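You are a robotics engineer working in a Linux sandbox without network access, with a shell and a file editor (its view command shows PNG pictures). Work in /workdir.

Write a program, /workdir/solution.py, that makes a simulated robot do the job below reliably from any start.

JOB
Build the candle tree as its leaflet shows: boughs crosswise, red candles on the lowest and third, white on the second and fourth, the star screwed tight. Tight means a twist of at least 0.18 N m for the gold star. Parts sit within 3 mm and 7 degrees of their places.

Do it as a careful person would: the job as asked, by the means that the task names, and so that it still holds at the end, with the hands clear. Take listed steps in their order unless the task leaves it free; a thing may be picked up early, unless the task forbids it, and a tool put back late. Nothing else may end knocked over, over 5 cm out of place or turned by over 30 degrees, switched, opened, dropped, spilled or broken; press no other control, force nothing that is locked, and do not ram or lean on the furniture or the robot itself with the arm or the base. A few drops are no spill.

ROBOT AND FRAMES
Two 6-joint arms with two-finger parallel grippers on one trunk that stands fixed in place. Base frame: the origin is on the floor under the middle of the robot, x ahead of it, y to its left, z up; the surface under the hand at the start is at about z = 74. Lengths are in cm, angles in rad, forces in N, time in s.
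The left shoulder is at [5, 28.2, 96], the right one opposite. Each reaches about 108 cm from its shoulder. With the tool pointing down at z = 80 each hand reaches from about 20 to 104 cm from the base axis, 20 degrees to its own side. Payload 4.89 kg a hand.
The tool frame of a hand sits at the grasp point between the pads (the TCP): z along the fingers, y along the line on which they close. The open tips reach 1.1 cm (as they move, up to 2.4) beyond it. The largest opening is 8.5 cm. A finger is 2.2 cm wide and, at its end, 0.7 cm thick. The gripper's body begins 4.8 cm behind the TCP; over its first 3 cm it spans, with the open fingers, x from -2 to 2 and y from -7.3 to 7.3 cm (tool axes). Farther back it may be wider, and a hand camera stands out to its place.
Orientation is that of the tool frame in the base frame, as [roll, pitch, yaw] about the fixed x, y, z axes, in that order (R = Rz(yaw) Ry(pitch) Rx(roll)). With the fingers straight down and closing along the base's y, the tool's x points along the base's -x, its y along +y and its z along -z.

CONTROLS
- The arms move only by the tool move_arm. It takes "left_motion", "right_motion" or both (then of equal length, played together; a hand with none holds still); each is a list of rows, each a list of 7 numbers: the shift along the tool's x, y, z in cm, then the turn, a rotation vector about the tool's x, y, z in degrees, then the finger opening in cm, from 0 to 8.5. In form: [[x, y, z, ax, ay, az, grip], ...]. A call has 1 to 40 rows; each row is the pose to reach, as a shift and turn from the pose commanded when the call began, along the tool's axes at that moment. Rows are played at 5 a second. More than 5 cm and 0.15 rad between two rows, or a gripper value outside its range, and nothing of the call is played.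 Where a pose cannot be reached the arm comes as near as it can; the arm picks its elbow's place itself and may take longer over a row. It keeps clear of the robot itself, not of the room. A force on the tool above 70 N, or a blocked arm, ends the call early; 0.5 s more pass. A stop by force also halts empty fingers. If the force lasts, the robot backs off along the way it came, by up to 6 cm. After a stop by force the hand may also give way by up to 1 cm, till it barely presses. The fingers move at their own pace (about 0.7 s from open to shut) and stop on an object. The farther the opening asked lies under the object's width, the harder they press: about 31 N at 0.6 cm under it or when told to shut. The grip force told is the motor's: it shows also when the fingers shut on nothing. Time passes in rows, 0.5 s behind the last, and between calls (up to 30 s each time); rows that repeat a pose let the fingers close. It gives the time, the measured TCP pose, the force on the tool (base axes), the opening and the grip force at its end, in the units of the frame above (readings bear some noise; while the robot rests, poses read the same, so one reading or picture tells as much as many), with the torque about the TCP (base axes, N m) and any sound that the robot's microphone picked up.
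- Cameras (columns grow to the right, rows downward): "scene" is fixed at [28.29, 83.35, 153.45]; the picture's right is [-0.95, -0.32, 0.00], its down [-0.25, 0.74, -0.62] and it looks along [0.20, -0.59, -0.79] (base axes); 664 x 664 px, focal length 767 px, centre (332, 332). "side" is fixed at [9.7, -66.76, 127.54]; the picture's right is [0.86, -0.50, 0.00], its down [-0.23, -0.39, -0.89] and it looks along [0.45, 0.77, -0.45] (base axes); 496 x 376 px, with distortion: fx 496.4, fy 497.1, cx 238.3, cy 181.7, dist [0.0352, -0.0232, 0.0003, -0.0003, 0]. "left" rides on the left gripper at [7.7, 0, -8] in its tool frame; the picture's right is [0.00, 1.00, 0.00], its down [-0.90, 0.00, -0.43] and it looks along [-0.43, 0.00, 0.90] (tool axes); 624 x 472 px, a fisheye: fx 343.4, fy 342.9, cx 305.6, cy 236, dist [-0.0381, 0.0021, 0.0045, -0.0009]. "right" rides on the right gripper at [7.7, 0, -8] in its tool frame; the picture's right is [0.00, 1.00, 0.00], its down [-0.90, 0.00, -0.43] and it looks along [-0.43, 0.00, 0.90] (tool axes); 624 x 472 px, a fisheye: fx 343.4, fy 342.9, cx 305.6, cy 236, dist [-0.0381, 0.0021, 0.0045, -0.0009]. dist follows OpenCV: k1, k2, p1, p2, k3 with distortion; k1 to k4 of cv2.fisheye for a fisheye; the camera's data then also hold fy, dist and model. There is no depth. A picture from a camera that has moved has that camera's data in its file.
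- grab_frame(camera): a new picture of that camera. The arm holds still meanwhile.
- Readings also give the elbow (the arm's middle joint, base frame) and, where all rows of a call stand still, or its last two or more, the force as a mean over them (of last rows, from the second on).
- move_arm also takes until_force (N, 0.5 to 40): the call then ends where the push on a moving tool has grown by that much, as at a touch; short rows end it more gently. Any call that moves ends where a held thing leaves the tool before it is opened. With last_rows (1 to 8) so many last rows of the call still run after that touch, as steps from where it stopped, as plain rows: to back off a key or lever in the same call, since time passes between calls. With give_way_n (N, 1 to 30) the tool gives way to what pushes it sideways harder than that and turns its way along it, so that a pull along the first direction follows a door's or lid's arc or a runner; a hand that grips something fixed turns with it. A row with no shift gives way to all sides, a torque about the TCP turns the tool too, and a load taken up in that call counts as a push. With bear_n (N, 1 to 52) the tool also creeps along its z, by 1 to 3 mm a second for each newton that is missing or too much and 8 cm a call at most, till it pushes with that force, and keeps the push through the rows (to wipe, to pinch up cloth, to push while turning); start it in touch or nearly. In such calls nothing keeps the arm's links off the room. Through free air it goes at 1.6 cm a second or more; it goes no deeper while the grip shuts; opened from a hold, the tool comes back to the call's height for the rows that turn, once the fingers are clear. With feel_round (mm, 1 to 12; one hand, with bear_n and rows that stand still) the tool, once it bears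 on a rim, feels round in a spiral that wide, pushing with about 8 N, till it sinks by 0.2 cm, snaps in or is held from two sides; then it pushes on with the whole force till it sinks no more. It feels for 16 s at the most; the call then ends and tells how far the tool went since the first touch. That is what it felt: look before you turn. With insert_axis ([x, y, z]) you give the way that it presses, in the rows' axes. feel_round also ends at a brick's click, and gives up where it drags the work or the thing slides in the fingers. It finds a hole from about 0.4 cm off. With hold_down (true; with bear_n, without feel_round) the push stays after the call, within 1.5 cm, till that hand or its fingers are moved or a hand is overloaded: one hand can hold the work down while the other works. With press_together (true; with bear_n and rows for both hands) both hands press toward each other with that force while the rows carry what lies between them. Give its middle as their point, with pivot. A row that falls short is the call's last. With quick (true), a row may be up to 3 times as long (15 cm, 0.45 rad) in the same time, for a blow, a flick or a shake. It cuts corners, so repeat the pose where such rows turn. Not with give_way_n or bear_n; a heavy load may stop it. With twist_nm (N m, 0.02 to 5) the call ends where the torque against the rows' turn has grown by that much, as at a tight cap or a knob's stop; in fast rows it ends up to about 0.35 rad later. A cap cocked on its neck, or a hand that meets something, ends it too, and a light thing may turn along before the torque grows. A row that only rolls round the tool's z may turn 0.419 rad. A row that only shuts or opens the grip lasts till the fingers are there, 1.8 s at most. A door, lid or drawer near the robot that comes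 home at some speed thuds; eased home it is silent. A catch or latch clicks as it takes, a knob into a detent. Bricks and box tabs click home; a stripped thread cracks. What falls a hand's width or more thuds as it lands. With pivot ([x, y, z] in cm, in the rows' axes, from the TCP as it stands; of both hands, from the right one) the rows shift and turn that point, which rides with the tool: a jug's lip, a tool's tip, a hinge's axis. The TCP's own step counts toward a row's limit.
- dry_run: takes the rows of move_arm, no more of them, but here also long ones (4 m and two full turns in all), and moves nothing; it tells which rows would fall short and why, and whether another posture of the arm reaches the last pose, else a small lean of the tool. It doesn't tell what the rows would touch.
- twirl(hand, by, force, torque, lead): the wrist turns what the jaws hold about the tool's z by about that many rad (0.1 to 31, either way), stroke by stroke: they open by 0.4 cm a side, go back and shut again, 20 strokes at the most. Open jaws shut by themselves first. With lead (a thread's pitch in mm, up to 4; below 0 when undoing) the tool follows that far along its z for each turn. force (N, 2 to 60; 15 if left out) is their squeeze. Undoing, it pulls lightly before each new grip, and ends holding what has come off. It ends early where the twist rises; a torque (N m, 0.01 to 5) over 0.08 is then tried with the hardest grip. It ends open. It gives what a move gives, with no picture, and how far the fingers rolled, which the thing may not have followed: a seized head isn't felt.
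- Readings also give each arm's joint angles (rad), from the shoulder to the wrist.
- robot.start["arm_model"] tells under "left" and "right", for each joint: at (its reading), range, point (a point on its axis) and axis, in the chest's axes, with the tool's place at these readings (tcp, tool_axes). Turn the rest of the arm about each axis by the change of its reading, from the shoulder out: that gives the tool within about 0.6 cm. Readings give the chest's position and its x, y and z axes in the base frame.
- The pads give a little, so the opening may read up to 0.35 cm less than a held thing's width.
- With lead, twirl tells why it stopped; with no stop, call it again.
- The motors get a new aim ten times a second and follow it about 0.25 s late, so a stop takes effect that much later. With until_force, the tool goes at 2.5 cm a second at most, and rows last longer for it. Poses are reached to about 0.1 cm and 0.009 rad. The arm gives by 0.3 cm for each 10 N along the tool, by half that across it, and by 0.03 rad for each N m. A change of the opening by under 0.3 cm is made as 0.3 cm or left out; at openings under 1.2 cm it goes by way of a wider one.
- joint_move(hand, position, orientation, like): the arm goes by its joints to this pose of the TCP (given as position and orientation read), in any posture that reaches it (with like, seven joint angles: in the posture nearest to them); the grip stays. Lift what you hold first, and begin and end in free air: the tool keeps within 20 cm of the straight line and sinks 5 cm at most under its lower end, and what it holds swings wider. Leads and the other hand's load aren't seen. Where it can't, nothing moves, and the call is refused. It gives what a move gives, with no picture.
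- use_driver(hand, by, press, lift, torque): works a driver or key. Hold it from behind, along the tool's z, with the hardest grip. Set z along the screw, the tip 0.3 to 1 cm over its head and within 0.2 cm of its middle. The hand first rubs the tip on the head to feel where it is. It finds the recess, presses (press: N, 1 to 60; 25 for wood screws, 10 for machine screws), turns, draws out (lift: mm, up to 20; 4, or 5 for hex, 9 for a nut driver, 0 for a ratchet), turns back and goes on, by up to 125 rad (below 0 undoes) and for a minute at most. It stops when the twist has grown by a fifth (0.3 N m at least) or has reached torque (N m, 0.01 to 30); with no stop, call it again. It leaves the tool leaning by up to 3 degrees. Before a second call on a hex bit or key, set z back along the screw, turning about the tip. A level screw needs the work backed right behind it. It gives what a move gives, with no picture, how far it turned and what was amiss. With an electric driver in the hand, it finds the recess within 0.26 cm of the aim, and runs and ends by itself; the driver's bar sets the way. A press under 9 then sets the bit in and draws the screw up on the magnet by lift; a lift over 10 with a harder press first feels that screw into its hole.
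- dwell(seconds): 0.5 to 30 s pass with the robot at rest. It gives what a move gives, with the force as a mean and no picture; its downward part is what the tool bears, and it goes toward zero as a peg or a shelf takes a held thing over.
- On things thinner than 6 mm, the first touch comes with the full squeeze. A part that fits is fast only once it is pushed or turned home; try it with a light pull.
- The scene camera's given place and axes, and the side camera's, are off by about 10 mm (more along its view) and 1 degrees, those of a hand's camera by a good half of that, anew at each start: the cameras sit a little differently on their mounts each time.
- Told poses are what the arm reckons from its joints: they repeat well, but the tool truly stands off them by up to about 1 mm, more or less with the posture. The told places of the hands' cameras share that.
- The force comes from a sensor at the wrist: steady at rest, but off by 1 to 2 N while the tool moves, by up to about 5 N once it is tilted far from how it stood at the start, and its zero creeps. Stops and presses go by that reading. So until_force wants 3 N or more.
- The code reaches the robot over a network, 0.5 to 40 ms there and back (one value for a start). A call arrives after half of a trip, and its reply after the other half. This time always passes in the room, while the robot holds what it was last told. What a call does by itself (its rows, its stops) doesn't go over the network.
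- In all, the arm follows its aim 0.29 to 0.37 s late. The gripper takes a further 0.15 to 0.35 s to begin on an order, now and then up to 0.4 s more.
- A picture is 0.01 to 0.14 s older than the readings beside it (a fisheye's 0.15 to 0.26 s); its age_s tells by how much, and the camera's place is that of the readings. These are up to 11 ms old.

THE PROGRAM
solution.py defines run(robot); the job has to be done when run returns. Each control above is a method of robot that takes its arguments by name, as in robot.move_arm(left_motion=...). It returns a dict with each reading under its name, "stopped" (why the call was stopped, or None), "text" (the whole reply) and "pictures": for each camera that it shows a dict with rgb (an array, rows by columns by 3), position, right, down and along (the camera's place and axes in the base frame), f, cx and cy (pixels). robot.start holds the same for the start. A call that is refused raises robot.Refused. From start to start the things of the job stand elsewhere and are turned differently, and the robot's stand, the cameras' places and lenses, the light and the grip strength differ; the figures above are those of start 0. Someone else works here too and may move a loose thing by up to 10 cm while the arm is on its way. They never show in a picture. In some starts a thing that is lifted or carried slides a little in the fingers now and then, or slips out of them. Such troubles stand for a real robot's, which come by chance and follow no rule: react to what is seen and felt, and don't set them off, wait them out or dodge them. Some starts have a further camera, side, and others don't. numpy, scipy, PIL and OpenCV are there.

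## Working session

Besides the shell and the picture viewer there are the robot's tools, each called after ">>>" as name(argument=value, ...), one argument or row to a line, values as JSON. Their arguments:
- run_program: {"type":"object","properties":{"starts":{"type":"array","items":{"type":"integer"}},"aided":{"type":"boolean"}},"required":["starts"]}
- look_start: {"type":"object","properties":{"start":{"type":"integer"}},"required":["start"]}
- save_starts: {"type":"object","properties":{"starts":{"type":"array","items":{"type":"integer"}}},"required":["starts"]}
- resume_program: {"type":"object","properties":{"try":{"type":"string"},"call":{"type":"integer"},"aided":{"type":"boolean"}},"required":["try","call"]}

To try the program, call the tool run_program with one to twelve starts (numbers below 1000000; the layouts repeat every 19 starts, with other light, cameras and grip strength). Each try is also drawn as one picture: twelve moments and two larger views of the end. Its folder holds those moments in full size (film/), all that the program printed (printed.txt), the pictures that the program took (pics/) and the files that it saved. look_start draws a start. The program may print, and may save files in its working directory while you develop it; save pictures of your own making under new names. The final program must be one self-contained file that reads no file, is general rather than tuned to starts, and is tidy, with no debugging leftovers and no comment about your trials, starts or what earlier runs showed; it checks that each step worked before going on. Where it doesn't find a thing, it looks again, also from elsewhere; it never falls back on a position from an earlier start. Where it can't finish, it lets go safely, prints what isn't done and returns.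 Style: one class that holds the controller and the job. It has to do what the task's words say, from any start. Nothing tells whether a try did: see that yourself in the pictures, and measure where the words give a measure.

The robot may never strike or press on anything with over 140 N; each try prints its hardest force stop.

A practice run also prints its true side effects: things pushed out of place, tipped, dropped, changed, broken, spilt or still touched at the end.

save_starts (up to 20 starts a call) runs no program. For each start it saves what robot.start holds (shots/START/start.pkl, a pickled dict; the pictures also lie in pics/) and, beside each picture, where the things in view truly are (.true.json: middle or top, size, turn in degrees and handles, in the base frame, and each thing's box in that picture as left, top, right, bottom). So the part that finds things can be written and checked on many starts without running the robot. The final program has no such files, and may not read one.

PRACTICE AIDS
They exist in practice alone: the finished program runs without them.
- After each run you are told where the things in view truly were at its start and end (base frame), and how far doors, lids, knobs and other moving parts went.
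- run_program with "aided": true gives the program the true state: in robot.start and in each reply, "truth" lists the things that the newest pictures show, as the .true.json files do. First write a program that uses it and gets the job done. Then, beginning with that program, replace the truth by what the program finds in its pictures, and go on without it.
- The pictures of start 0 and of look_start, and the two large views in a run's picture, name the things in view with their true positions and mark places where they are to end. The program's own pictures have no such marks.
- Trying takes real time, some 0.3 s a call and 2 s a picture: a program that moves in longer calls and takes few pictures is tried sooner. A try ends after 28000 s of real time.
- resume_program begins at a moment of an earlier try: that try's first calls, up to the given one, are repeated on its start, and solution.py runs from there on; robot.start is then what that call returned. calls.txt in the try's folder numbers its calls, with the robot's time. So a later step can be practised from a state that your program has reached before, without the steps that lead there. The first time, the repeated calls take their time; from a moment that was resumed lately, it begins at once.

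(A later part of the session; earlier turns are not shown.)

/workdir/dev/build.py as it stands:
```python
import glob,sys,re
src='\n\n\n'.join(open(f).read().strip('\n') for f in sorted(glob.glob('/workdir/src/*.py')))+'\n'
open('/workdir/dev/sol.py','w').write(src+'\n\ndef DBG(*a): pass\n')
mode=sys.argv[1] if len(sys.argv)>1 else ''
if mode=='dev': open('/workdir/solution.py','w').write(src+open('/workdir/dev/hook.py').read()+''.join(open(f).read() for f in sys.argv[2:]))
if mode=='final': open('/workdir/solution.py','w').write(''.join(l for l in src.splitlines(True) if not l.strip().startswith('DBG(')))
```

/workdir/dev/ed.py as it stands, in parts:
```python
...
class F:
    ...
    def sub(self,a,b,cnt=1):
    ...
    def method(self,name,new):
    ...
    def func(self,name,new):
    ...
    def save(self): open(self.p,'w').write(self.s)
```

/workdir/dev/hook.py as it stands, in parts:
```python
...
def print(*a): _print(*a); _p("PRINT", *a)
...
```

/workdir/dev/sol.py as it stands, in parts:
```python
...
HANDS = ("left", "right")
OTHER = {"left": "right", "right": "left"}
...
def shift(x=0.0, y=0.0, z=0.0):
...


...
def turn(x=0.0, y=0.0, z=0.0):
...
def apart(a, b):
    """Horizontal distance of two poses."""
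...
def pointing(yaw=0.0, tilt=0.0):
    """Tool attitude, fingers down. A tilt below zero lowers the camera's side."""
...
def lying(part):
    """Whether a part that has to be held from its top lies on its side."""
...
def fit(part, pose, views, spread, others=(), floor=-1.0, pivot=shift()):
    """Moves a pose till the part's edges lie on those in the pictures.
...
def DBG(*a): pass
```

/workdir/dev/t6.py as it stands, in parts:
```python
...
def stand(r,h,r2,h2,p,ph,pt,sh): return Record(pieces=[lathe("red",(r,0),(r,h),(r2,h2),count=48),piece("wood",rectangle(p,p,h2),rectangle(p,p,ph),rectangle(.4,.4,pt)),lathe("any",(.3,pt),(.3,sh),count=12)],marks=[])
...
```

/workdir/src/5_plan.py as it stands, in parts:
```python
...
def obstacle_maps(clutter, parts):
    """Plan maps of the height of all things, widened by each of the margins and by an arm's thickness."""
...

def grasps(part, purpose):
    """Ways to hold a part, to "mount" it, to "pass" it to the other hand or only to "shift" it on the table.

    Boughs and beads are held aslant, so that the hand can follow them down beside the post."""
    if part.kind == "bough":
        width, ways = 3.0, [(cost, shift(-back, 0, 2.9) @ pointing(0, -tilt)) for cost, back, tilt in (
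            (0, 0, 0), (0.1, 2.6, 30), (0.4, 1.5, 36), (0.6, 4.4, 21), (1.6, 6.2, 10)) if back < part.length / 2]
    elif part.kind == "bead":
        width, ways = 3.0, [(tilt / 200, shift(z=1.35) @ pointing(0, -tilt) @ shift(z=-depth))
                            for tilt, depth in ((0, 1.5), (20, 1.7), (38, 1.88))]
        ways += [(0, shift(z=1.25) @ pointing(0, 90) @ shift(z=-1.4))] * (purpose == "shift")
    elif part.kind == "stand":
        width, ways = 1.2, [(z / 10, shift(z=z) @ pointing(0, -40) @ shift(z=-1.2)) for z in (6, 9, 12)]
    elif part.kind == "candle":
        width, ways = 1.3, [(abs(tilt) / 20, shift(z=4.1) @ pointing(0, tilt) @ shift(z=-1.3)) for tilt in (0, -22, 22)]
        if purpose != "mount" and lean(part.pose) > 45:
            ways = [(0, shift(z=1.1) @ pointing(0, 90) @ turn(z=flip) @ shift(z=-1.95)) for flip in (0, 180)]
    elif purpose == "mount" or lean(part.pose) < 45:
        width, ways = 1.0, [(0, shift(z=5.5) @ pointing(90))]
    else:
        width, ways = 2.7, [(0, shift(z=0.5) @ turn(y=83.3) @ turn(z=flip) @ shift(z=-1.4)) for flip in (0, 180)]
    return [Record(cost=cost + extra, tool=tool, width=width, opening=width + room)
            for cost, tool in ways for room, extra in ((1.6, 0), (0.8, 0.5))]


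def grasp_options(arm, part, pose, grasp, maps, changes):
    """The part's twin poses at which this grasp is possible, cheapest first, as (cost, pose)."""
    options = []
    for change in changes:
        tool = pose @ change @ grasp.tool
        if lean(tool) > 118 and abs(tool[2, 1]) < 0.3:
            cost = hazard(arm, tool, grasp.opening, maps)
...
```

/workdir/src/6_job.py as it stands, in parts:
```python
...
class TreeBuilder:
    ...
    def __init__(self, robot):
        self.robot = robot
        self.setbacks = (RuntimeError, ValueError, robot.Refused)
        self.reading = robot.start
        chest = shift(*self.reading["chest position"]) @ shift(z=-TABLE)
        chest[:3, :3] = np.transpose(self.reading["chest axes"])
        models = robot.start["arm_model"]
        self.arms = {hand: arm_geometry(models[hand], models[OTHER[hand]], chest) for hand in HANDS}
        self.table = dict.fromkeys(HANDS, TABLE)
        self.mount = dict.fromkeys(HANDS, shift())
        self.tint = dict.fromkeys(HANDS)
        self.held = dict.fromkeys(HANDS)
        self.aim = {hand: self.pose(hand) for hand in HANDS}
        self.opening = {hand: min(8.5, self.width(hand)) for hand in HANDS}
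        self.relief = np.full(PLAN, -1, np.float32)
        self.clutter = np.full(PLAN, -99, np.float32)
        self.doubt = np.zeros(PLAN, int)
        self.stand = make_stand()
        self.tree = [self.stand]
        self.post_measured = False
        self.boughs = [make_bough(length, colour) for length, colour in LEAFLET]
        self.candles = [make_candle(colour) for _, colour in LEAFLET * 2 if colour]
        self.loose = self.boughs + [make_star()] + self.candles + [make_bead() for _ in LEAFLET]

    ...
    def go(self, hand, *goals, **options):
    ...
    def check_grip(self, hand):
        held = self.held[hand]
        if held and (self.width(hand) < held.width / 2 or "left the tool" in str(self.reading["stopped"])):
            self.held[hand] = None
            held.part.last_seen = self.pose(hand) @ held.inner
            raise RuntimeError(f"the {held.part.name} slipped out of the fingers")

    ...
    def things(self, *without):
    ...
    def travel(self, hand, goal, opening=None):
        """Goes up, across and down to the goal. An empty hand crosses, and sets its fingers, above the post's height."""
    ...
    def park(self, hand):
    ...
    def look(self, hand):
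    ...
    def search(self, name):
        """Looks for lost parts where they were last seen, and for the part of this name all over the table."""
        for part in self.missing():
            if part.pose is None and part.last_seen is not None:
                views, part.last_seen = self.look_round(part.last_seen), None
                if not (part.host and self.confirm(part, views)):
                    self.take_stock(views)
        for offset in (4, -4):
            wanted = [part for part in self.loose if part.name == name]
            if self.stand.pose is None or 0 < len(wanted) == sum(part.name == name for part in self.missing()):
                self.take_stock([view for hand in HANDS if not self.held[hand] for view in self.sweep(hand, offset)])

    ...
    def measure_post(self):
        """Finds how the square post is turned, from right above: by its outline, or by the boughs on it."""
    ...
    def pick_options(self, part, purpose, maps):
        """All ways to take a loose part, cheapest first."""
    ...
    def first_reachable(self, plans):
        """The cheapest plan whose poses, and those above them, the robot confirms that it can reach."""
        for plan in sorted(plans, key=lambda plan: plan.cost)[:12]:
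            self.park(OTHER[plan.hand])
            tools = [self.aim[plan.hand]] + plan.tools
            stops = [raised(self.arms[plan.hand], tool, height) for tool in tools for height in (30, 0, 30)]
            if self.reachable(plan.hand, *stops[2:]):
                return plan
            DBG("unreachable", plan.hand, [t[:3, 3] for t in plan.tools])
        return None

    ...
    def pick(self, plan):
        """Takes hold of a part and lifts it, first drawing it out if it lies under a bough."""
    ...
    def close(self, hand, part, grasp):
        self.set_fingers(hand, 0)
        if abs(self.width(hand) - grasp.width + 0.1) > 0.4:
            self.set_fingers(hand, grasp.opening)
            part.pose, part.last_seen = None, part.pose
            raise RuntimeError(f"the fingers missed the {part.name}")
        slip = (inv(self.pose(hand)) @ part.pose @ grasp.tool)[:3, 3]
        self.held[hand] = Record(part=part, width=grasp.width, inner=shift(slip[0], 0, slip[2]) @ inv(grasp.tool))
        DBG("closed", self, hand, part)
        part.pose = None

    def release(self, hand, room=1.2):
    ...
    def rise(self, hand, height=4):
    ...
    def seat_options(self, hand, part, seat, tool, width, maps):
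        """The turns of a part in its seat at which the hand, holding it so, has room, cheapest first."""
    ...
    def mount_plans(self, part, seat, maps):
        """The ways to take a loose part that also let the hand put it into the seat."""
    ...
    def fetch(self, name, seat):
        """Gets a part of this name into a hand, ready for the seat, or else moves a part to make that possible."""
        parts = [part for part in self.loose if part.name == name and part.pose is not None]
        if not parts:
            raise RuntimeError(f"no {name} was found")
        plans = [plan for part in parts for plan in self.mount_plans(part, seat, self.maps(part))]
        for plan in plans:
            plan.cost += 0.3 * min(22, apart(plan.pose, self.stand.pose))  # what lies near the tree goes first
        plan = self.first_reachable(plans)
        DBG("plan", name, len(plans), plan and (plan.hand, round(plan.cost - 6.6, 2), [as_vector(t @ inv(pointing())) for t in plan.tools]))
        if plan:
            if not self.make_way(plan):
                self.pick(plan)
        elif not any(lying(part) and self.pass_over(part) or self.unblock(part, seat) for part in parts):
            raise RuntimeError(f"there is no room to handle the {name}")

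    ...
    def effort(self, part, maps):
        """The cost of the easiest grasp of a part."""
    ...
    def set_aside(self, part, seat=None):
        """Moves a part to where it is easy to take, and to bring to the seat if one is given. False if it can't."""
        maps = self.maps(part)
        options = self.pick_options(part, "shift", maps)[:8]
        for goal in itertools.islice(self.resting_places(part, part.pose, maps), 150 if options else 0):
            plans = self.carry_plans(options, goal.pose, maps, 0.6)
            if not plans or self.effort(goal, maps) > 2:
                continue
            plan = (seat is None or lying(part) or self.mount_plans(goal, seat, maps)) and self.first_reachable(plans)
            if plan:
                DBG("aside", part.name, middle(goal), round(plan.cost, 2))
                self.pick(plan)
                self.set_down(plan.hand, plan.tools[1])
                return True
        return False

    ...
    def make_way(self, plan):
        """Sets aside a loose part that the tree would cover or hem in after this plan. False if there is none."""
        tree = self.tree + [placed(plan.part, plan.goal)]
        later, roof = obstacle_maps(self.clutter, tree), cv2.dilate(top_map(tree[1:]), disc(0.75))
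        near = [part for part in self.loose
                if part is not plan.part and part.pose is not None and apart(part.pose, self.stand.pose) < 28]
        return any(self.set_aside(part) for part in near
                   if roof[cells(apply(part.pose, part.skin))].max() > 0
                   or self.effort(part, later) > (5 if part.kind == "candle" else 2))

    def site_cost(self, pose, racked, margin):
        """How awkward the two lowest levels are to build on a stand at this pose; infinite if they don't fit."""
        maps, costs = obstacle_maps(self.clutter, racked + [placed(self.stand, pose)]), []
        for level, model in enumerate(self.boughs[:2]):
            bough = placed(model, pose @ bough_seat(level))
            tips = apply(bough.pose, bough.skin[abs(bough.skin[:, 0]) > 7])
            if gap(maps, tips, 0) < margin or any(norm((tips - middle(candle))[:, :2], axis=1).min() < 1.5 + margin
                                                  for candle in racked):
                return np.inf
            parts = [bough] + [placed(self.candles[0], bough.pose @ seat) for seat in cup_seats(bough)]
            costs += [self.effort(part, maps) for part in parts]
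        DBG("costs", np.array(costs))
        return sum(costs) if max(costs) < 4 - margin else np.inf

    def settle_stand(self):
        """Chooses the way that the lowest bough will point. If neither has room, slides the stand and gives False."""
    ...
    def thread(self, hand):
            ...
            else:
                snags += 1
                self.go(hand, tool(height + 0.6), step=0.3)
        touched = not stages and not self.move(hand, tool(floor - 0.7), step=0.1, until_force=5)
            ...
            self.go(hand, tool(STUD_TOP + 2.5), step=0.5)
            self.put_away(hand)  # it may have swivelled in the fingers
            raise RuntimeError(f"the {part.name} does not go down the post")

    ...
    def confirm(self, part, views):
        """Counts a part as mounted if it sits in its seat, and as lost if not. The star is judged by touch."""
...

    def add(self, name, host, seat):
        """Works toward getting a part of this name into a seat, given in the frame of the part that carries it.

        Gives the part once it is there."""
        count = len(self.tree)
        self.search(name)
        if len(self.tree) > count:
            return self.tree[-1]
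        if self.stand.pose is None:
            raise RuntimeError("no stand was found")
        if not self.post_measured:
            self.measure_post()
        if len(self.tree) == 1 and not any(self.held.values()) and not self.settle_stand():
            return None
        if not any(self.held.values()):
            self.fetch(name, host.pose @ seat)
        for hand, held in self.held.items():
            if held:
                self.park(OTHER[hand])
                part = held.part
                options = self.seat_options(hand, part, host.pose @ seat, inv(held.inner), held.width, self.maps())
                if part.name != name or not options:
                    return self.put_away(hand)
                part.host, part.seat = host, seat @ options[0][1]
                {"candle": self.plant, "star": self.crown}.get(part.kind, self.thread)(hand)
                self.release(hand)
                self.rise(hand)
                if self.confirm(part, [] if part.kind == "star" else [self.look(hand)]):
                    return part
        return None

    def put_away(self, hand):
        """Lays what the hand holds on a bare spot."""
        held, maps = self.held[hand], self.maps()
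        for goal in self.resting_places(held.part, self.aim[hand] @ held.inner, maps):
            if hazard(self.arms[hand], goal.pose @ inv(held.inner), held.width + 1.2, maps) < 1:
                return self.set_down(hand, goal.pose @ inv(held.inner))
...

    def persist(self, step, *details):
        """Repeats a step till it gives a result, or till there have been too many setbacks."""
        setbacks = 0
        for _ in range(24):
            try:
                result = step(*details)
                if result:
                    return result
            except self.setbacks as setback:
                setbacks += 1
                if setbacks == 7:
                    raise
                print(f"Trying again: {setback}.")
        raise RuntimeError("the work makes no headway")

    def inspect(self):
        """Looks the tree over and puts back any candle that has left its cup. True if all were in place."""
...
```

View /tmp/a.png

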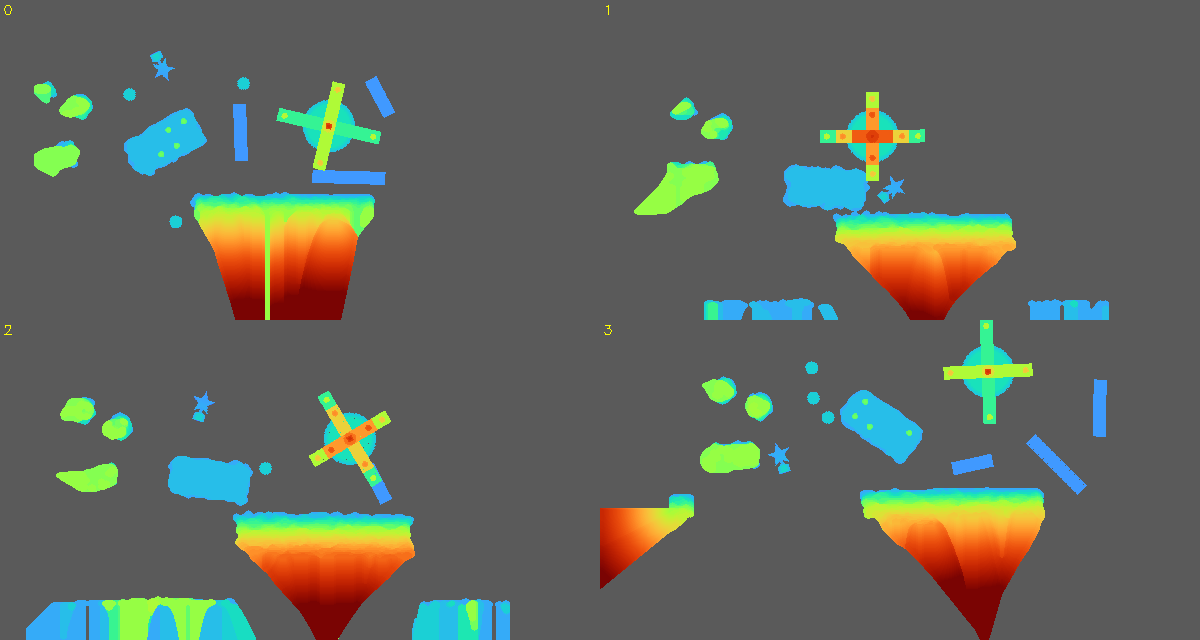

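```bash
cd /workdir && cat > dev/e.py <<'E'
from ed import F
f=F('5_plan.py')
f.func('grasps','''
def grasps(part, purpose):
    """Ways to hold a part, to "mount" it, to "pass" it to the other hand or only to "shift" it on the table.

    Boughs and beads are held aslant, so that the hand can follow them down beside the post."""
    def from_the_side(z, slope, depth):
        return [(abs(tilt) / 50, shift(z=z) @ turn(y=slope + tilt) @ turn(z=flip) @ shift(z=-depth - abs(tilt) / 90))
                for flip in (0, 180) for tilt in tilts]

    tilts = (0, -25, 25) if purpose == "shift" else (0,)
    if part.kind == "bough":
        holds = [(0.3, 0, 0), (0.1, 2.6, 30), (0.4, 1.5, 36), (0.6, 4.4, 21), (1.6, 6.2, 10)]
        if purpose == "shift":
            holds = [(abs(back) / 5 + abs(tilt) / 100, back, tilt) for back in (0, -3.5, 3.5, -7, 7) for tilt in tilts]
        width, ways = 3.0, [(cost, shift(-back, 0, 2.9) @ pointing(0, -tilt))
                            for cost, back, tilt in holds if abs(back) < part.length / 2]
    elif part.kind == "bead":
        width, ways = 3.0, [(tilt / 200, shift(z=1.35) @ pointing(0, -tilt) @ shift(z=-depth))
                            for tilt, depth in ((0, 1.5), (20, 1.7), (38, 1.88))]
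        ways += from_the_side(1.25, 90, 1.4) * (purpose == "shift")
    elif part.kind == "stand":
        width, ways = 1.2, [(z / 10, shift(z=z) @ pointing(0, -40) @ shift(z=-1.2)) for z in (6, 9, 12)]
    elif purpose != "mount" and lying(part):
        width, ways = (2.7, from_the_side(0.5, 83.3, 1.4)) if part.kind == "star" else (1.3, from_the_side(1.1, 90, 1.95))
    elif part.kind == "candle":
        width, ways = 1.3, [(abs(tilt) / 20, shift(z=4.1) @ pointing(0, tilt) @ shift(z=-1.3)) for tilt in (0, -22, 22)]
    else:
        width, ways = 1.0, [(0, shift(z=5.5) @ pointing(90))]
    return [Record(cost=cost + extra, tool=tool, width=width, opening=width + room)
            for cost, tool in ways for room, extra in ((1.6, 0), (0.8, 0.5))]
''')
f.save()
f=F('6_job.py')
f.method('unblock','''
    def unblock(self, part, seat=None):
        """Sets a part aside, or else the neighbour that is most in its way. False if neither helps."""
        def ways(others):
            maps = self.maps(part, *others)
            return len(self.pick_options(part, "shift", maps) + ([] if seat is None else self.mount_plans(part, seat, maps)))

        if self.set_aside(part, seat):
            return True
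        near = [other for other in self.things(part, *self.tree)
                if min(apart(other.pose, place) for place in (part.pose, self.stand.pose)) < 18]
        near.sort(key=lambda other: (-ways([other]), apart(other.pose, part.pose)))
        return ways(near) > ways([]) and any(self.set_aside(other) for other in near[:3])
''')
f.sub('''        return any(self.set_aside(part) for part in near
''','''        return any(self.unblock(part) for part in near
''')
f.sub('''        if plan:
            if not self.make_way(plan):
                self.pick(plan)
''','''        if plan:
            if not (plan.cost > AWKWARD and self.set_aside(plan.part, seat) or self.make_way(plan)):
                self.pick(plan)
''')
f.sub("plan.cost += 0.3 * min(22, apart(plan.pose, self.stand.pose))","plan.cost -= 0.3 * max(0, 22 - apart(plan.pose, self.stand.pose))")
f.sub("round(plan.cost - 6.6, 2)","round(plan.cost, 2)")
f.sub('''            if not plans or self.effort(goal, maps) > 2:
                continue
            plan = (seat is None or lying(part) or self.mount_plans(goal, seat, maps)) and self.first_reachable(plans)
            if plan:
''','''            handy = plans and self.effort(goal, maps) < 2 and (
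                seat is None or lying(part) or any(way.cost < AWKWARD - 1 for way in self.mount_plans(goal, seat, maps)))
            plan = handy and self.first_reachable(plans)
            if plan:
''')
f.sub('''TIGHT = ''','''AWKWARD = 7.0  # the cost of a plan from which it is better to move the part first
TIGHT = ''')
f.sub('''        DBG("costs", np.array(costs))
        return sum(costs) if max(costs) < 4 - margin else np.inf
''','''        bare = obstacle_maps(self.clutter, racked)
        trapped = any(not self.pick_options(part, "shift", maps) and self.pick_options(part, "shift", bare)
                      for part in self.things(self.stand, *racked) if apart(part.pose, pose) < 25)
        DBG("costs", np.array(costs), trapped)
        return np.inf if trapped or max(costs) > 3 - margin else sum(costs)
''')
f.sub("infinite if they don't fit.","infinite if there is no room.")
f.sub('''        for plan in sorted(plans, key=lambda plan: plan.cost)[:12]:
''','''        for plan in sorted(plans, key=lambda plan: plan.cost + self.chance.uniform(0, self.failures // 2))[:12]:
''')
f.sub('''the robot confirms that it can reach."""''','''the robot confirms that it can reach.

        After repeated setbacks the choice varies, so that the same plan does not fail again and again."""''')
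f.sub('''        self.reading = robot.start
''','''        self.failures, self.chance = 0, np.random.default_rng(0)
        self.reading = robot.start
''')
f.method('persist','''
    def persist(self, step, *details):
        """Repeats a step till it gives a result, or till there have been too many setbacks."""
        self.failures = 0
        for _ in range(24):
            try:
                result = step(*details)
                if result:
                    return result
            except self.setbacks as setback:
                self.failures += 1
                if self.failures > 8:
                    raise
                print(f"Trying again: {setback}.")
        raise RuntimeError("the work makes no headway")
''')
f.sub('''            self.put_away(hand)  # it may have swivelled in the fingers
''','')
f.sub("Record(part=part, width=grasp.width, inner=shift(slip[0], 0, slip[2]) @ inv(grasp.tool))","Record(part=part, width=grasp.width, inner=shift(slip[0], 0, slip[2]) @ inv(grasp.tool),\n                                 tries=3 if part.kind in (\"candle\", \"star\") else 1)")
f.method('add','''
    def add(self, name, host, seat):
        """Works toward getting a part of this name into a seat, given in the frame of the part that carries it.

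        Gives the part once it is there."""
        for hand, held in self.held.items():
            if held:
                held.tries -= 1
                if held.tries <= 0 or held.part.name != name:
                    self.put_away(hand)
        count = len(self.tree)
        self.search(name)
        if len(self.tree) > count:
            return self.tree[-1]
        if self.stand.pose is None:
            raise RuntimeError("no stand was found")
        if not self.post_measured:
            self.measure_post()
        if not any(self.held.values()) and (count > 1 or self.settle_stand()):
            self.fetch(name, host.pose @ seat)
        hand = next((hand for hand in HANDS if self.held[hand]), None)
        return hand and self.mount_part(hand, host, seat)

    def mount_part(self, hand, host, seat):
        """Puts the held part into its seat and lets go. Gives the part if it then sits there."""
        held, part = self.held[hand], self.held[hand].part
        options = self.seat_options(hand, part, host.pose @ seat, inv(held.inner), held.width, self.maps())
        if not options:
            raise RuntimeError(f"there is no room to mount the {part.name} as it is held")
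        part.host, part.seat = host, seat @ options[0][1]
        self.park(OTHER[hand])
        {"candle": self.plant, "star": self.crown}.get(part.kind, self.thread)(hand)
        self.release(hand)
        self.rise(hand)
        return self.confirm(part, [] if part.kind == "star" else [self.look(hand)]) and part
''')
f.save()
E
cd dev && python e.py && export OMP_NUM_THREADS=1 OPENBLAS_NUM_THREADS=1 && timeout 570 python sim.py "[0,1,3,5]" 008_start16 011_start0 015_start2 008_start15 016_start11 015_start4
```

```text
008_start16 s0  n=19 rows 3031 cpu 33: aside 18 cm bough [35. -8.]; aside bead [ 62. -11.]; aside 14 cm bough [59. 34.]
008_start16 s1 stand->[51.42 17.11] n=19 rows 2963 cpu 30: aside 18 cm bough [56. -8.]; aside 14 cm bough [35. -8.]
008_start16 s3 stand->[54.17 20.36] n=19 rows 3078 cpu 28: aside 18 cm bough [56. -8.]; aside 14 cm bough [53. -2.]
008_start16 s5 stand->[53.11 20.34] n=19 rows 3058 cpu 31: aside 18 cm bough [56. -8.]; aside 14 cm bough [53. -2.]
011_start0 s0  n=19 rows 2693 cpu 34: aside star [ 53. -20.]
011_start0 s1 stand->[53.94  2.98] n=19 rows 2849 cpu 41: aside star [65. 22.]; aside bead [ 47. -20.]
011_start0 s3 stand->[46.98  3.1 ] n=19 rows 2878 cpu 42: aside star [65. 19.]; aside bead [ 47. -20.]
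011_start0 s5 stand->[42.1   5.53] n=19 rows 2714 cpu 34: aside star [65. 19.]
015_start2 s0  n=19 rows 2894 cpu 31: aside 14 cm bough [65. 46.]; aside bead [38. -2.]
015_start2 s1 stand->[46.15 21.79] n=19 rows 2999 cpu 28: aside 14 cm bough [65. 46.]
015_start2 s3 stand->[41.9  16.53] n=19 rows 2925 cpu 29: aside 14 cm bough [65. 46.]; OUT left 18 cm bough
015_start2 s5 stand->[49.59 22.36] n=19 rows 2952 cpu 29: aside 10 cm bough [68. 46.]; aside 14 cm bough [35. 43.]
008_start15 s0  n=19 rows 2920 cpu 25: aside 18 cm bough [62. 58.]
008_start15 s1 stand->[32.61 28.07] n=19 rows 2694 cpu 27: 
008_start15 s3 stand->[37.43 31.1 ] n=19 rows 3013 cpu 54: aside stand [39.2  29.33]; aside bead [32. 10.]; aside 22 cm bough [ 53. -11.]
008_start15 s5 stand->[32.76 31.88] n=19 rows 3098 cpu 31: aside 26 cm bough [ 68. -26.]; aside 10 cm bough [53. 25.]; aside 18 cm bough [53. -8.]
016_start11 s0  n=19 rows 2727 cpu 40: aside stand [61.58 13.39]
016_start11 s1 stand->[66.27 15.87] n=19 rows 2688 cpu 38: aside stand [64.5  17.64]
016_start11 s3 stand->[62.74 16.03] n=19 rows 2613 cpu 33: 
016_start11 s5 stand->[66.41 14.13] n=19 rows 2875 cpu 39: aside stand [63.22 17.31]; aside 10 cm bough [47. 34.]
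015_start4 s0  n=19 rows 2806 cpu 36: aside 18 cm bough [50. 46.]; aside stand [54.81 20.34]
015_start4 s1 stand->[50.24 18.6 ] n=19 rows 2805 cpu 40: aside 18 cm bough [50. 46.]
015_start4 s3 stand->[47.17 14.52] n=19 rows 2701 cpu 37: 
015_start4 s5 stand->[58.93 18.29] n=19 rows 2789 cpu 35: aside 18 cm bough [50. 46.]; aside stand [58.93 20.79]
```

```bash
cd /workdir && cat > dev/e.py <<'E'
from ed import F
f=F('6_job.py')
f.sub('''        held = self.held[hand]
        self.travel(hand, shift(z=4) @ tool)
''','''        held = self.held[hand]
        held.part.host = None
        self.travel(hand, shift(z=4) @ tool)
''')
f.sub('''                if not (part.host and self.confirm(part, views)):
''','''                if not (part.host and self.confirm(part, views)):
                    part.host = None
''')
f.save()
E
cd dev && python e.py && cd .. && python dev/build.py dev
```

```text
(no output)
```

>>> run_program(
  starts=[11,4,15,16],
  aided=true,
)

```text
start 11: the program ran to its end; ended at 900 s after 543 calls; force stops 9, the hardest at 186 N; side effects: none; picture: runs/017_start11/film.png
truly, at the start (base frame, cm): red tree stand middle [63.8, 12.4, 85.5], turned 167.0 degrees; longest green bough middle [60.9, 49.9, 74.6], turned 2.0 degrees; red candle middle [63.2, 0.8, 77.3], turned 90.0 degrees; red candle middle [67.7, -3.7, 77.3], turned 90.0 degrees; wooden bead middle [51.4, 25.3, 75.2], turned 94.0 degrees; long green bough middle [57.6, 61.0, 74.6], turned -1.0 degrees; white candle middle [63.2, -8.2, 77.3], turned 90.0 degrees; white candle middle [67.7, -12.7, 77.3], turned 90.0 degrees; wooden bead middle [51.9, -3.2, 75.2], turned 141.0 degrees; middle green bough middle [54.9, 44.2, 74.6], turned -2.0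 degrees; red candle middle [63.2, -12.7, 77.3], turned 90.0 degrees; red candle middle [67.7, 0.8, 77.3], turned 90.0 degrees; wooden bead middle [40.9, 9.5, 75.2], turned 104.0 degrees; short green bough middle [50.5, 55.8, 74.6], turned 1.0 degrees; white candle middle [63.2, -3.7, 77.3], turned 90.0 degrees; white candle middle [67.7, -8.2, 77.3], turned 90.0 degrees
truly, at the end (base frame, cm): red tree stand middle [61.5, 13.4, 85.5], turned 167.0 degrees; longest green bough middle [61.5, 13.4, 77.8], turned -103.0 degrees; red candle middle [64.1, 24.5, 80.2], turned 75.0 degrees; red candle middle [59.8, 6.2, 87.6], turned 122.0 degrees; wooden bead middle [61.5, 13.4, 79.6], turned 167.0 degrees; long green bough middle [61.5, 13.4, 81.5], turned 167.0 degrees; white candle middle [63.3, -8.2, 77.3], turned 90.0 degrees; white candle middle [56.2, 14.6, 91.3], turned 78.0 degrees; wooden bead middle [61.5, 13.5, 87.0], turned -142.0 degrees; middle green bough middle [61.6, 13.4, 85.2], turned 77.0 degrees; red candle middle [63.2, 20.6, 87.6], turned 121.0 degrees; red candle middle [59.0, 2.3, 80.2], turned 34.0 degrees; wooden bead middle [61.5, 13.4, 90.7], turned 169.0 degrees; short green bough middle [61.5, 13.5, 88.9], turned 167.0 degrees; white candle middle [52.4, 15.5, 83.9], turned -178.0 degrees; white candle middle [70.6, 11.2, 83.9], turned 77.0 degrees
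Trying again: the right hand was stopped on its way.
Trying again: the right hand was stopped on its way.
Trying again: the right hand was stopped on its way.
Trying again: the right hand was stopped on its way.
Trying again: the right hand was stopped on its way.
Trying again: the right hand was stopped on its way.
Trying again: the right hand was stopped on its way.
Trying again: the right hand was stopped on its way.
The job is not done: the right hand was stopped on its way. Not on the tree: 10 cm bough, star, white candle, bead

start 4: the program ran to its end; ended at 1281 s after 728 calls; force stops 0; side effects: none; picture: runs/017_start4/film.png
truly, at the start (base frame, cm): red tree stand middle [55.8, 18.0, 85.5], turned -95.0 degrees; longest green bough middle [64.6, 55.3, 74.6], turned -3.0 degrees; red candle middle [55.0, 5.9, 77.3], turned 69.0 degrees; red candle middle [57.7, 0.1, 77.3], turned 69.0 degrees; wooden bead middle [38.6, 4.6, 75.2], turned -167.0 degrees; long green bough middle [43.8, 63.3, 74.6], turned 5.0 degrees; white candle middle [51.9, -2.5, 77.3], turned 69.0 degrees; white candle middle [54.5, -8.3, 77.3], turned 69.0 degrees; wooden bead middle [59.2, -14.9, 75.2], turned -31.0 degrees; middle green bough middle [57.2, 36.4, 74.6], turned 79.0 degrees; red candle middle [50.3, -6.7, 77.3], turned 69.0 degrees; red candle middle [59.2, 4.3, 77.3], turned 69.0 degrees; wooden bead middle [49.0, 35.0, 75.2], turned -145.0 degrees; short green bough middle [64.6, 41.0, 74.6], turned 98.0 degrees; white candle middle [53.4, 1.7, 77.3], turned 69.0 degrees; white candle middle [56.1, -4.1, 77.3], turned 69.0 degrees
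truly, at the end (base frame, cm): red tree stand middle [54.9, 20.4, 85.5], turned -94.0 degrees; longest green bough middle [54.9, 20.4, 77.8], turned -4.0 degrees; red candle middle [43.5, 21.2, 80.2], turned 136.0 degrees; red candle middle [47.6, 21.0, 87.6], turned 81.0 degrees; wooden bead middle [54.9, 20.3, 90.7], turned -33.0 degrees; long green bough middle [54.9, 20.4, 81.5], turned -94.0 degrees; white candle middle [55.6, 29.8, 83.9], turned 69.0 degrees; white candle middle [54.5, 15.0, 91.3], turned 98.0 degrees; wooden bead middle [54.9, 20.4, 94.4], turned -35.0 degrees; middle green bough middle [54.9, 20.4, 85.2], turned 175.0 degrees; red candle middle [62.3, 19.8, 87.6], turned 111.0 degrees; red candle middle [66.2, 19.6, 80.2], turned 67.0 degrees; wooden bead middle [54.9, 20.4, 79.6], turned -61.0 degrees; short green bough middle [54.9, 20.4, 88.9], turned -95.0 degrees; white candle middle [54.2, 11.0, 83.9], turned -179.0 degrees; white candle middle [55.4, 25.8, 91.3], turned 127.0 degrees
The candle tree is built and its star is tight.

start 15: the program ran to its end; ended at 1342 s after 742 calls; force stops 0; side effects: none; picture: runs/017_start15/film.png
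truly, at the start (base frame, cm): red tree stand middle [34.8, 34.9, 85.5], turned 155.0 degrees; longest green bough middle [41.8, 53.6, 74.6], turned -1.0 degrees; red candle middle [48.1, 12.1, 77.3], turned 54.0 degrees; red candle middle [49.2, 5.8, 77.3], turned 54.0 degrees; wooden bead middle [31.8, -12.3, 75.2], turned -121.0 degrees; long green bough middle [44.1, 67.2, 74.6], turned -4.0 degrees; white candle middle [42.9, 4.8, 77.3], turned 54.0 degrees; white candle middle [43.9, -1.5, 77.3], turned 54.0 degrees; wooden bead middle [44.2, -8.2, 75.2], turned -81.0 degrees; middle green bough middle [46.3, 47.0, 74.6], turned 0.0 degrees; red candle middle [40.3, 1.1, 77.3], turned 54.0 degrees; red candle middle [51.8, 9.5, 77.3], turned 54.0 degrees; wooden bead middle [39.3, -11.9, 75.2], turned 0.0 degrees; short green bough middle [41.9, 59.8, 74.6], turned -1.0 degrees; white candle middle [45.5, 8.5, 77.3], turned 54.0 degrees; white candle middle [46.5, 2.2, 77.3], turned 54.0 degrees
truly, at the end (base frame, cm): red tree stand middle [34.8, 34.9, 85.5], turned 155.0 degrees; longest green bough middle [34.8, 34.9, 77.8], turned -25.0 degrees; red candle middle [41.4, 31.6, 87.6], turned 70.0 degrees; red candle middle [45.1, 30.1, 80.2], turned 109.0 degrees; wooden bead middle [34.7, 34.9, 87.0], turned 77.0 degrees; long green bough middle [34.8, 34.9, 81.5], turned 65.0 degrees; white candle middle [30.8, 26.4, 83.9], turned 153.0 degrees; white candle middle [32.5, 30.0, 91.3], turned 118.0 degrees; wooden bead middle [34.8, 34.9, 94.4], turned 56.0 degrees; middle green bough middle [34.8, 34.9, 85.2], turned 153.0 degrees; red candle middle [28.2, 38.3, 87.6], turned -51.0 degrees; red candle middle [24.5, 39.7, 80.2], turned 111.0 degrees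; wooden bead middle [34.8, 34.9, 90.7], turned 79.0 degrees; short green bough middle [34.7, 34.9, 88.9], turned 65.0 degrees; white candle middle [38.7, 43.5, 83.9], turned 18.0 degrees; white candle middle [37.0, 39.8, 91.3], turned 78.0 degrees
Trying again: the left hand was stopped on its way.
Trying again: the 18 cm bough does not go down the post.
The candle tree is built and its star is tight.

start 16: the program ran to its end; ended at 1314 s after 750 calls; force stops 0; side effects: none; picture: runs/017_start16/film.png
truly, at the start (base frame, cm): red tree stand middle [53.6, 10.6, 85.5], turned -2.0 degrees; longest green bough middle [56.2, 38.3, 74.6], turned -4.0 degrees; red candle middle [50.2, -19.2, 77.3], turned 119.0 degrees; red candle middle [56.3, -20.9, 77.3], turned 119.0 degrees; wooden bead middle [43.6, -32.8, 75.2], turned 160.0 degrees; long green bough middle [42.6, 45.6, 74.6], turned 4.0 degrees; white candle middle [54.6, -27.1, 77.3], turned 119.0 degrees; white candle middle [60.7, -28.8, 77.3], turned 119.0 degrees; wooden bead middle [75.5, -21.2, 75.2], turned 131.0 degrees; middle green bough middle [64.3, 22.1, 74.6], turned -92.0 degrees; red candle middle [56.8, -31.0, 77.3], turned 119.0 degrees; red candle middle [54.2, -17.0, 77.3], turned 119.0 degrees; wooden bead middle [52.3, -0.9, 75.2], turned -41.0 degrees; short green bough middle [42.0, 11.7, 74.6], turned -88.0 degrees; white candle middle [52.4, -23.1, 77.3], turned 119.0 degrees; white candle middle [58.5, -24.9, 77.3], turned 119.0 degrees
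truly, at the end (base frame, cm): red tree stand middle [53.6, 10.6, 85.5], turned -2.0 degrees; longest green bough middle [53.6, 10.6, 77.8], turned 89.0 degrees; red candle middle [53.3, 3.2, 87.6], turned 177.0 degrees; red candle middle [53.8, 18.0, 87.6], turned 177.0 degrees; wooden bead middle [53.6, 10.6, 94.4], turned 156.0 degrees; long green bough middle [53.6, 10.6, 81.5], turned 179.0 degrees; white candle middle [63.1, 10.4, 83.9], turned 43.0 degrees; white candle middle [44.2, 10.8, 83.9], turned -137.0 degrees; wooden bead middle [53.6, 10.7, 87.0], turned 64.0 degrees; middle green bough middle [53.6, 10.6, 85.2], turned 88.0 degrees; red candle middle [53.3, -0.8, 80.2], turned 133.0 degrees; red candle middle [53.9, 22.0, 80.2], turned 133.0 degrees; wooden bead middle [53.6, 10.6, 90.7], turned -42.0 degrees; short green bough middle [53.6, 10.6, 88.9], turned -2.0 degrees; white candle middle [59.0, 10.4, 91.3], turned 116.0 degrees; white candle middle [48.2, 10.9, 91.3], turned 145.0 degrees
Trying again: something is in the way of the right hand.
The candle tree is built and its star is tight.
```

```bash
cd /workdir && ls && wc -l src/*.py && python dev/rep.py 017 | head -100
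```

```text
dev
pics
runs
shots
solution.py
src
src_v1
start0
  196 src/1_geometry.py
  124 src/2_survey.py
   99 src/3_parts.py
  279 src/4_fit.py
  150 src/5_plan.py
  871 src/6_job.py
 1719 total
== 017_start11 15  t 874 cpu 90 twist 0 []
   tree=0.75 treeerr=0.31 loc.stand=0.82 newest=0.59 loc.bough=0.89 held=0.0 push=3.7 sits=0.0 loc.bead=0.67 loc.red=0.87 bough=0.7 loc.white=0.6
   #0 aside stand [61.59 13.37 0. ] 0.50; #0 snag 21.40; #0 snag 21.33; #7 sits white candle [-0.01 0.01 -0. 0.45 -0.28 0.04] 0.56 0.00; #10 sits red candle [ 0. 0. -0. 0. -0. 0.] 0.00 0.00; #15 plan white candle 24 ('right', 5.36; #15 !the right hand was stopped on its way.; #15 plan white candle 24 ('right', 5.36; #15 !the right hand was stopped on its way.; #15 plan white candle 24 ('right', 5.43; #15 !the right hand was stopped on its way.; #15 plan white candle 24 ('right', 5.42; #15 !the right hand was stopped on its way.; #15 plan white candle 24 ('right', 5.45; #15 !the right hand was stopped on its way.; #15 plan white candle 24 ('right', 5.82; #15 !the right hand was stopped on its way.; #15 plan white candle 24 ('right', 5.43; #15 !the right hand was stopped on its way.; #15 plan white candle 24 ('right', 5.36; #15 !the right hand was stopped on its way.; #15 plan white candle 24 ('right', 5.36; #15 PRINT The job is not done: the right hand was stopped on its way. Not on the tree: 10 cm bough, star, white ca
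== 017_start15 19  t 1151 cpu 90 twist 12 [0.23, 0.23, 0.27]
   tree=0.73 treeerr=0.23 loc.bough=0.79 newest=0.6 held=0.63 push=4.9 sits=0.68 loc.bead=0.7 loc.red=0.9 bough=0.71 loc.white=0.63 loc.star=0.84 pass=0.74
   #3 dry x3; #3 !the left hand was stopped on its way.; #4 aside 18 cm bough [56. 55. 0.6] -0.47; #8 snag 19.70; #8 snag 19.69 x2; #8 snag 19.70 x2; #8 seated False 9.74 [ ; #8 !the 18 cm bough does not go down the post.; #11 plan red candle 36 ('left', 3.42; #18 plan star 0 Non; #18 slid [-0.02, -0.08, 0.05, -0.3, 2.13, 0.03]; star 22.15; #19 PRINT The candle tree is built and its star is tight.
== 017_start16 19  t 1120 cpu 98 twist 12 [0.25, 0.25, 0.27]
   tree=0.7 treeerr=0.12 loc.bough=0.91 newest=0.54 loc.bead=0.52 held=0.0 push=2.8 sits=0.73 loc.red=0.92 bough=0.8 loc.white=0.72 loc.star=0.88 pass=0.8
   #0 aside 18 cm bough [77. 40. 0.6] 3.28; #0 aside bead [ 44. -11. 1.25] 0.11; #4 aside 14 cm bough [35. -8. 0.6] 0.28; #17 !something is in the way of the right hand.; #18 plan star 0 Non; star 22.22; #19 PRINT The candle tree is built and its star is tight.
== 017_start4 19  t 1089 cpu 97 twist 12 [0.23, 0.24, 0.27]
   tree=0.69 treeerr=0.12 loc.bough=0.88 newest=0.59 loc.stand=0.8 held=0.0 push=2.0 sits=0.0 loc.bead=0.7 loc.red=0.88 bough=0.47 loc.white=0.64 loc.star=0.87 pass=0.63
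   #0 aside 18 cm bough [50. 46. 0.6] -0.23; #0 aside stand [54.83 20.37 0. ] 0.43; #10 sits red candle [ 0. 0. 0. -0. 0. 0.] 0.00 0.00; #13 slid [0.07, 0.01, 0.04, 0.0, -2.17, 0.0]; #15 sits white candle [ 0.01 -0.01 0.11 -0.02 0.59 0. ] 0.56 0.00; #18 plan star 0 Non; star 22.16; #19 PRINT The candle tree is built and its star is tight.
```

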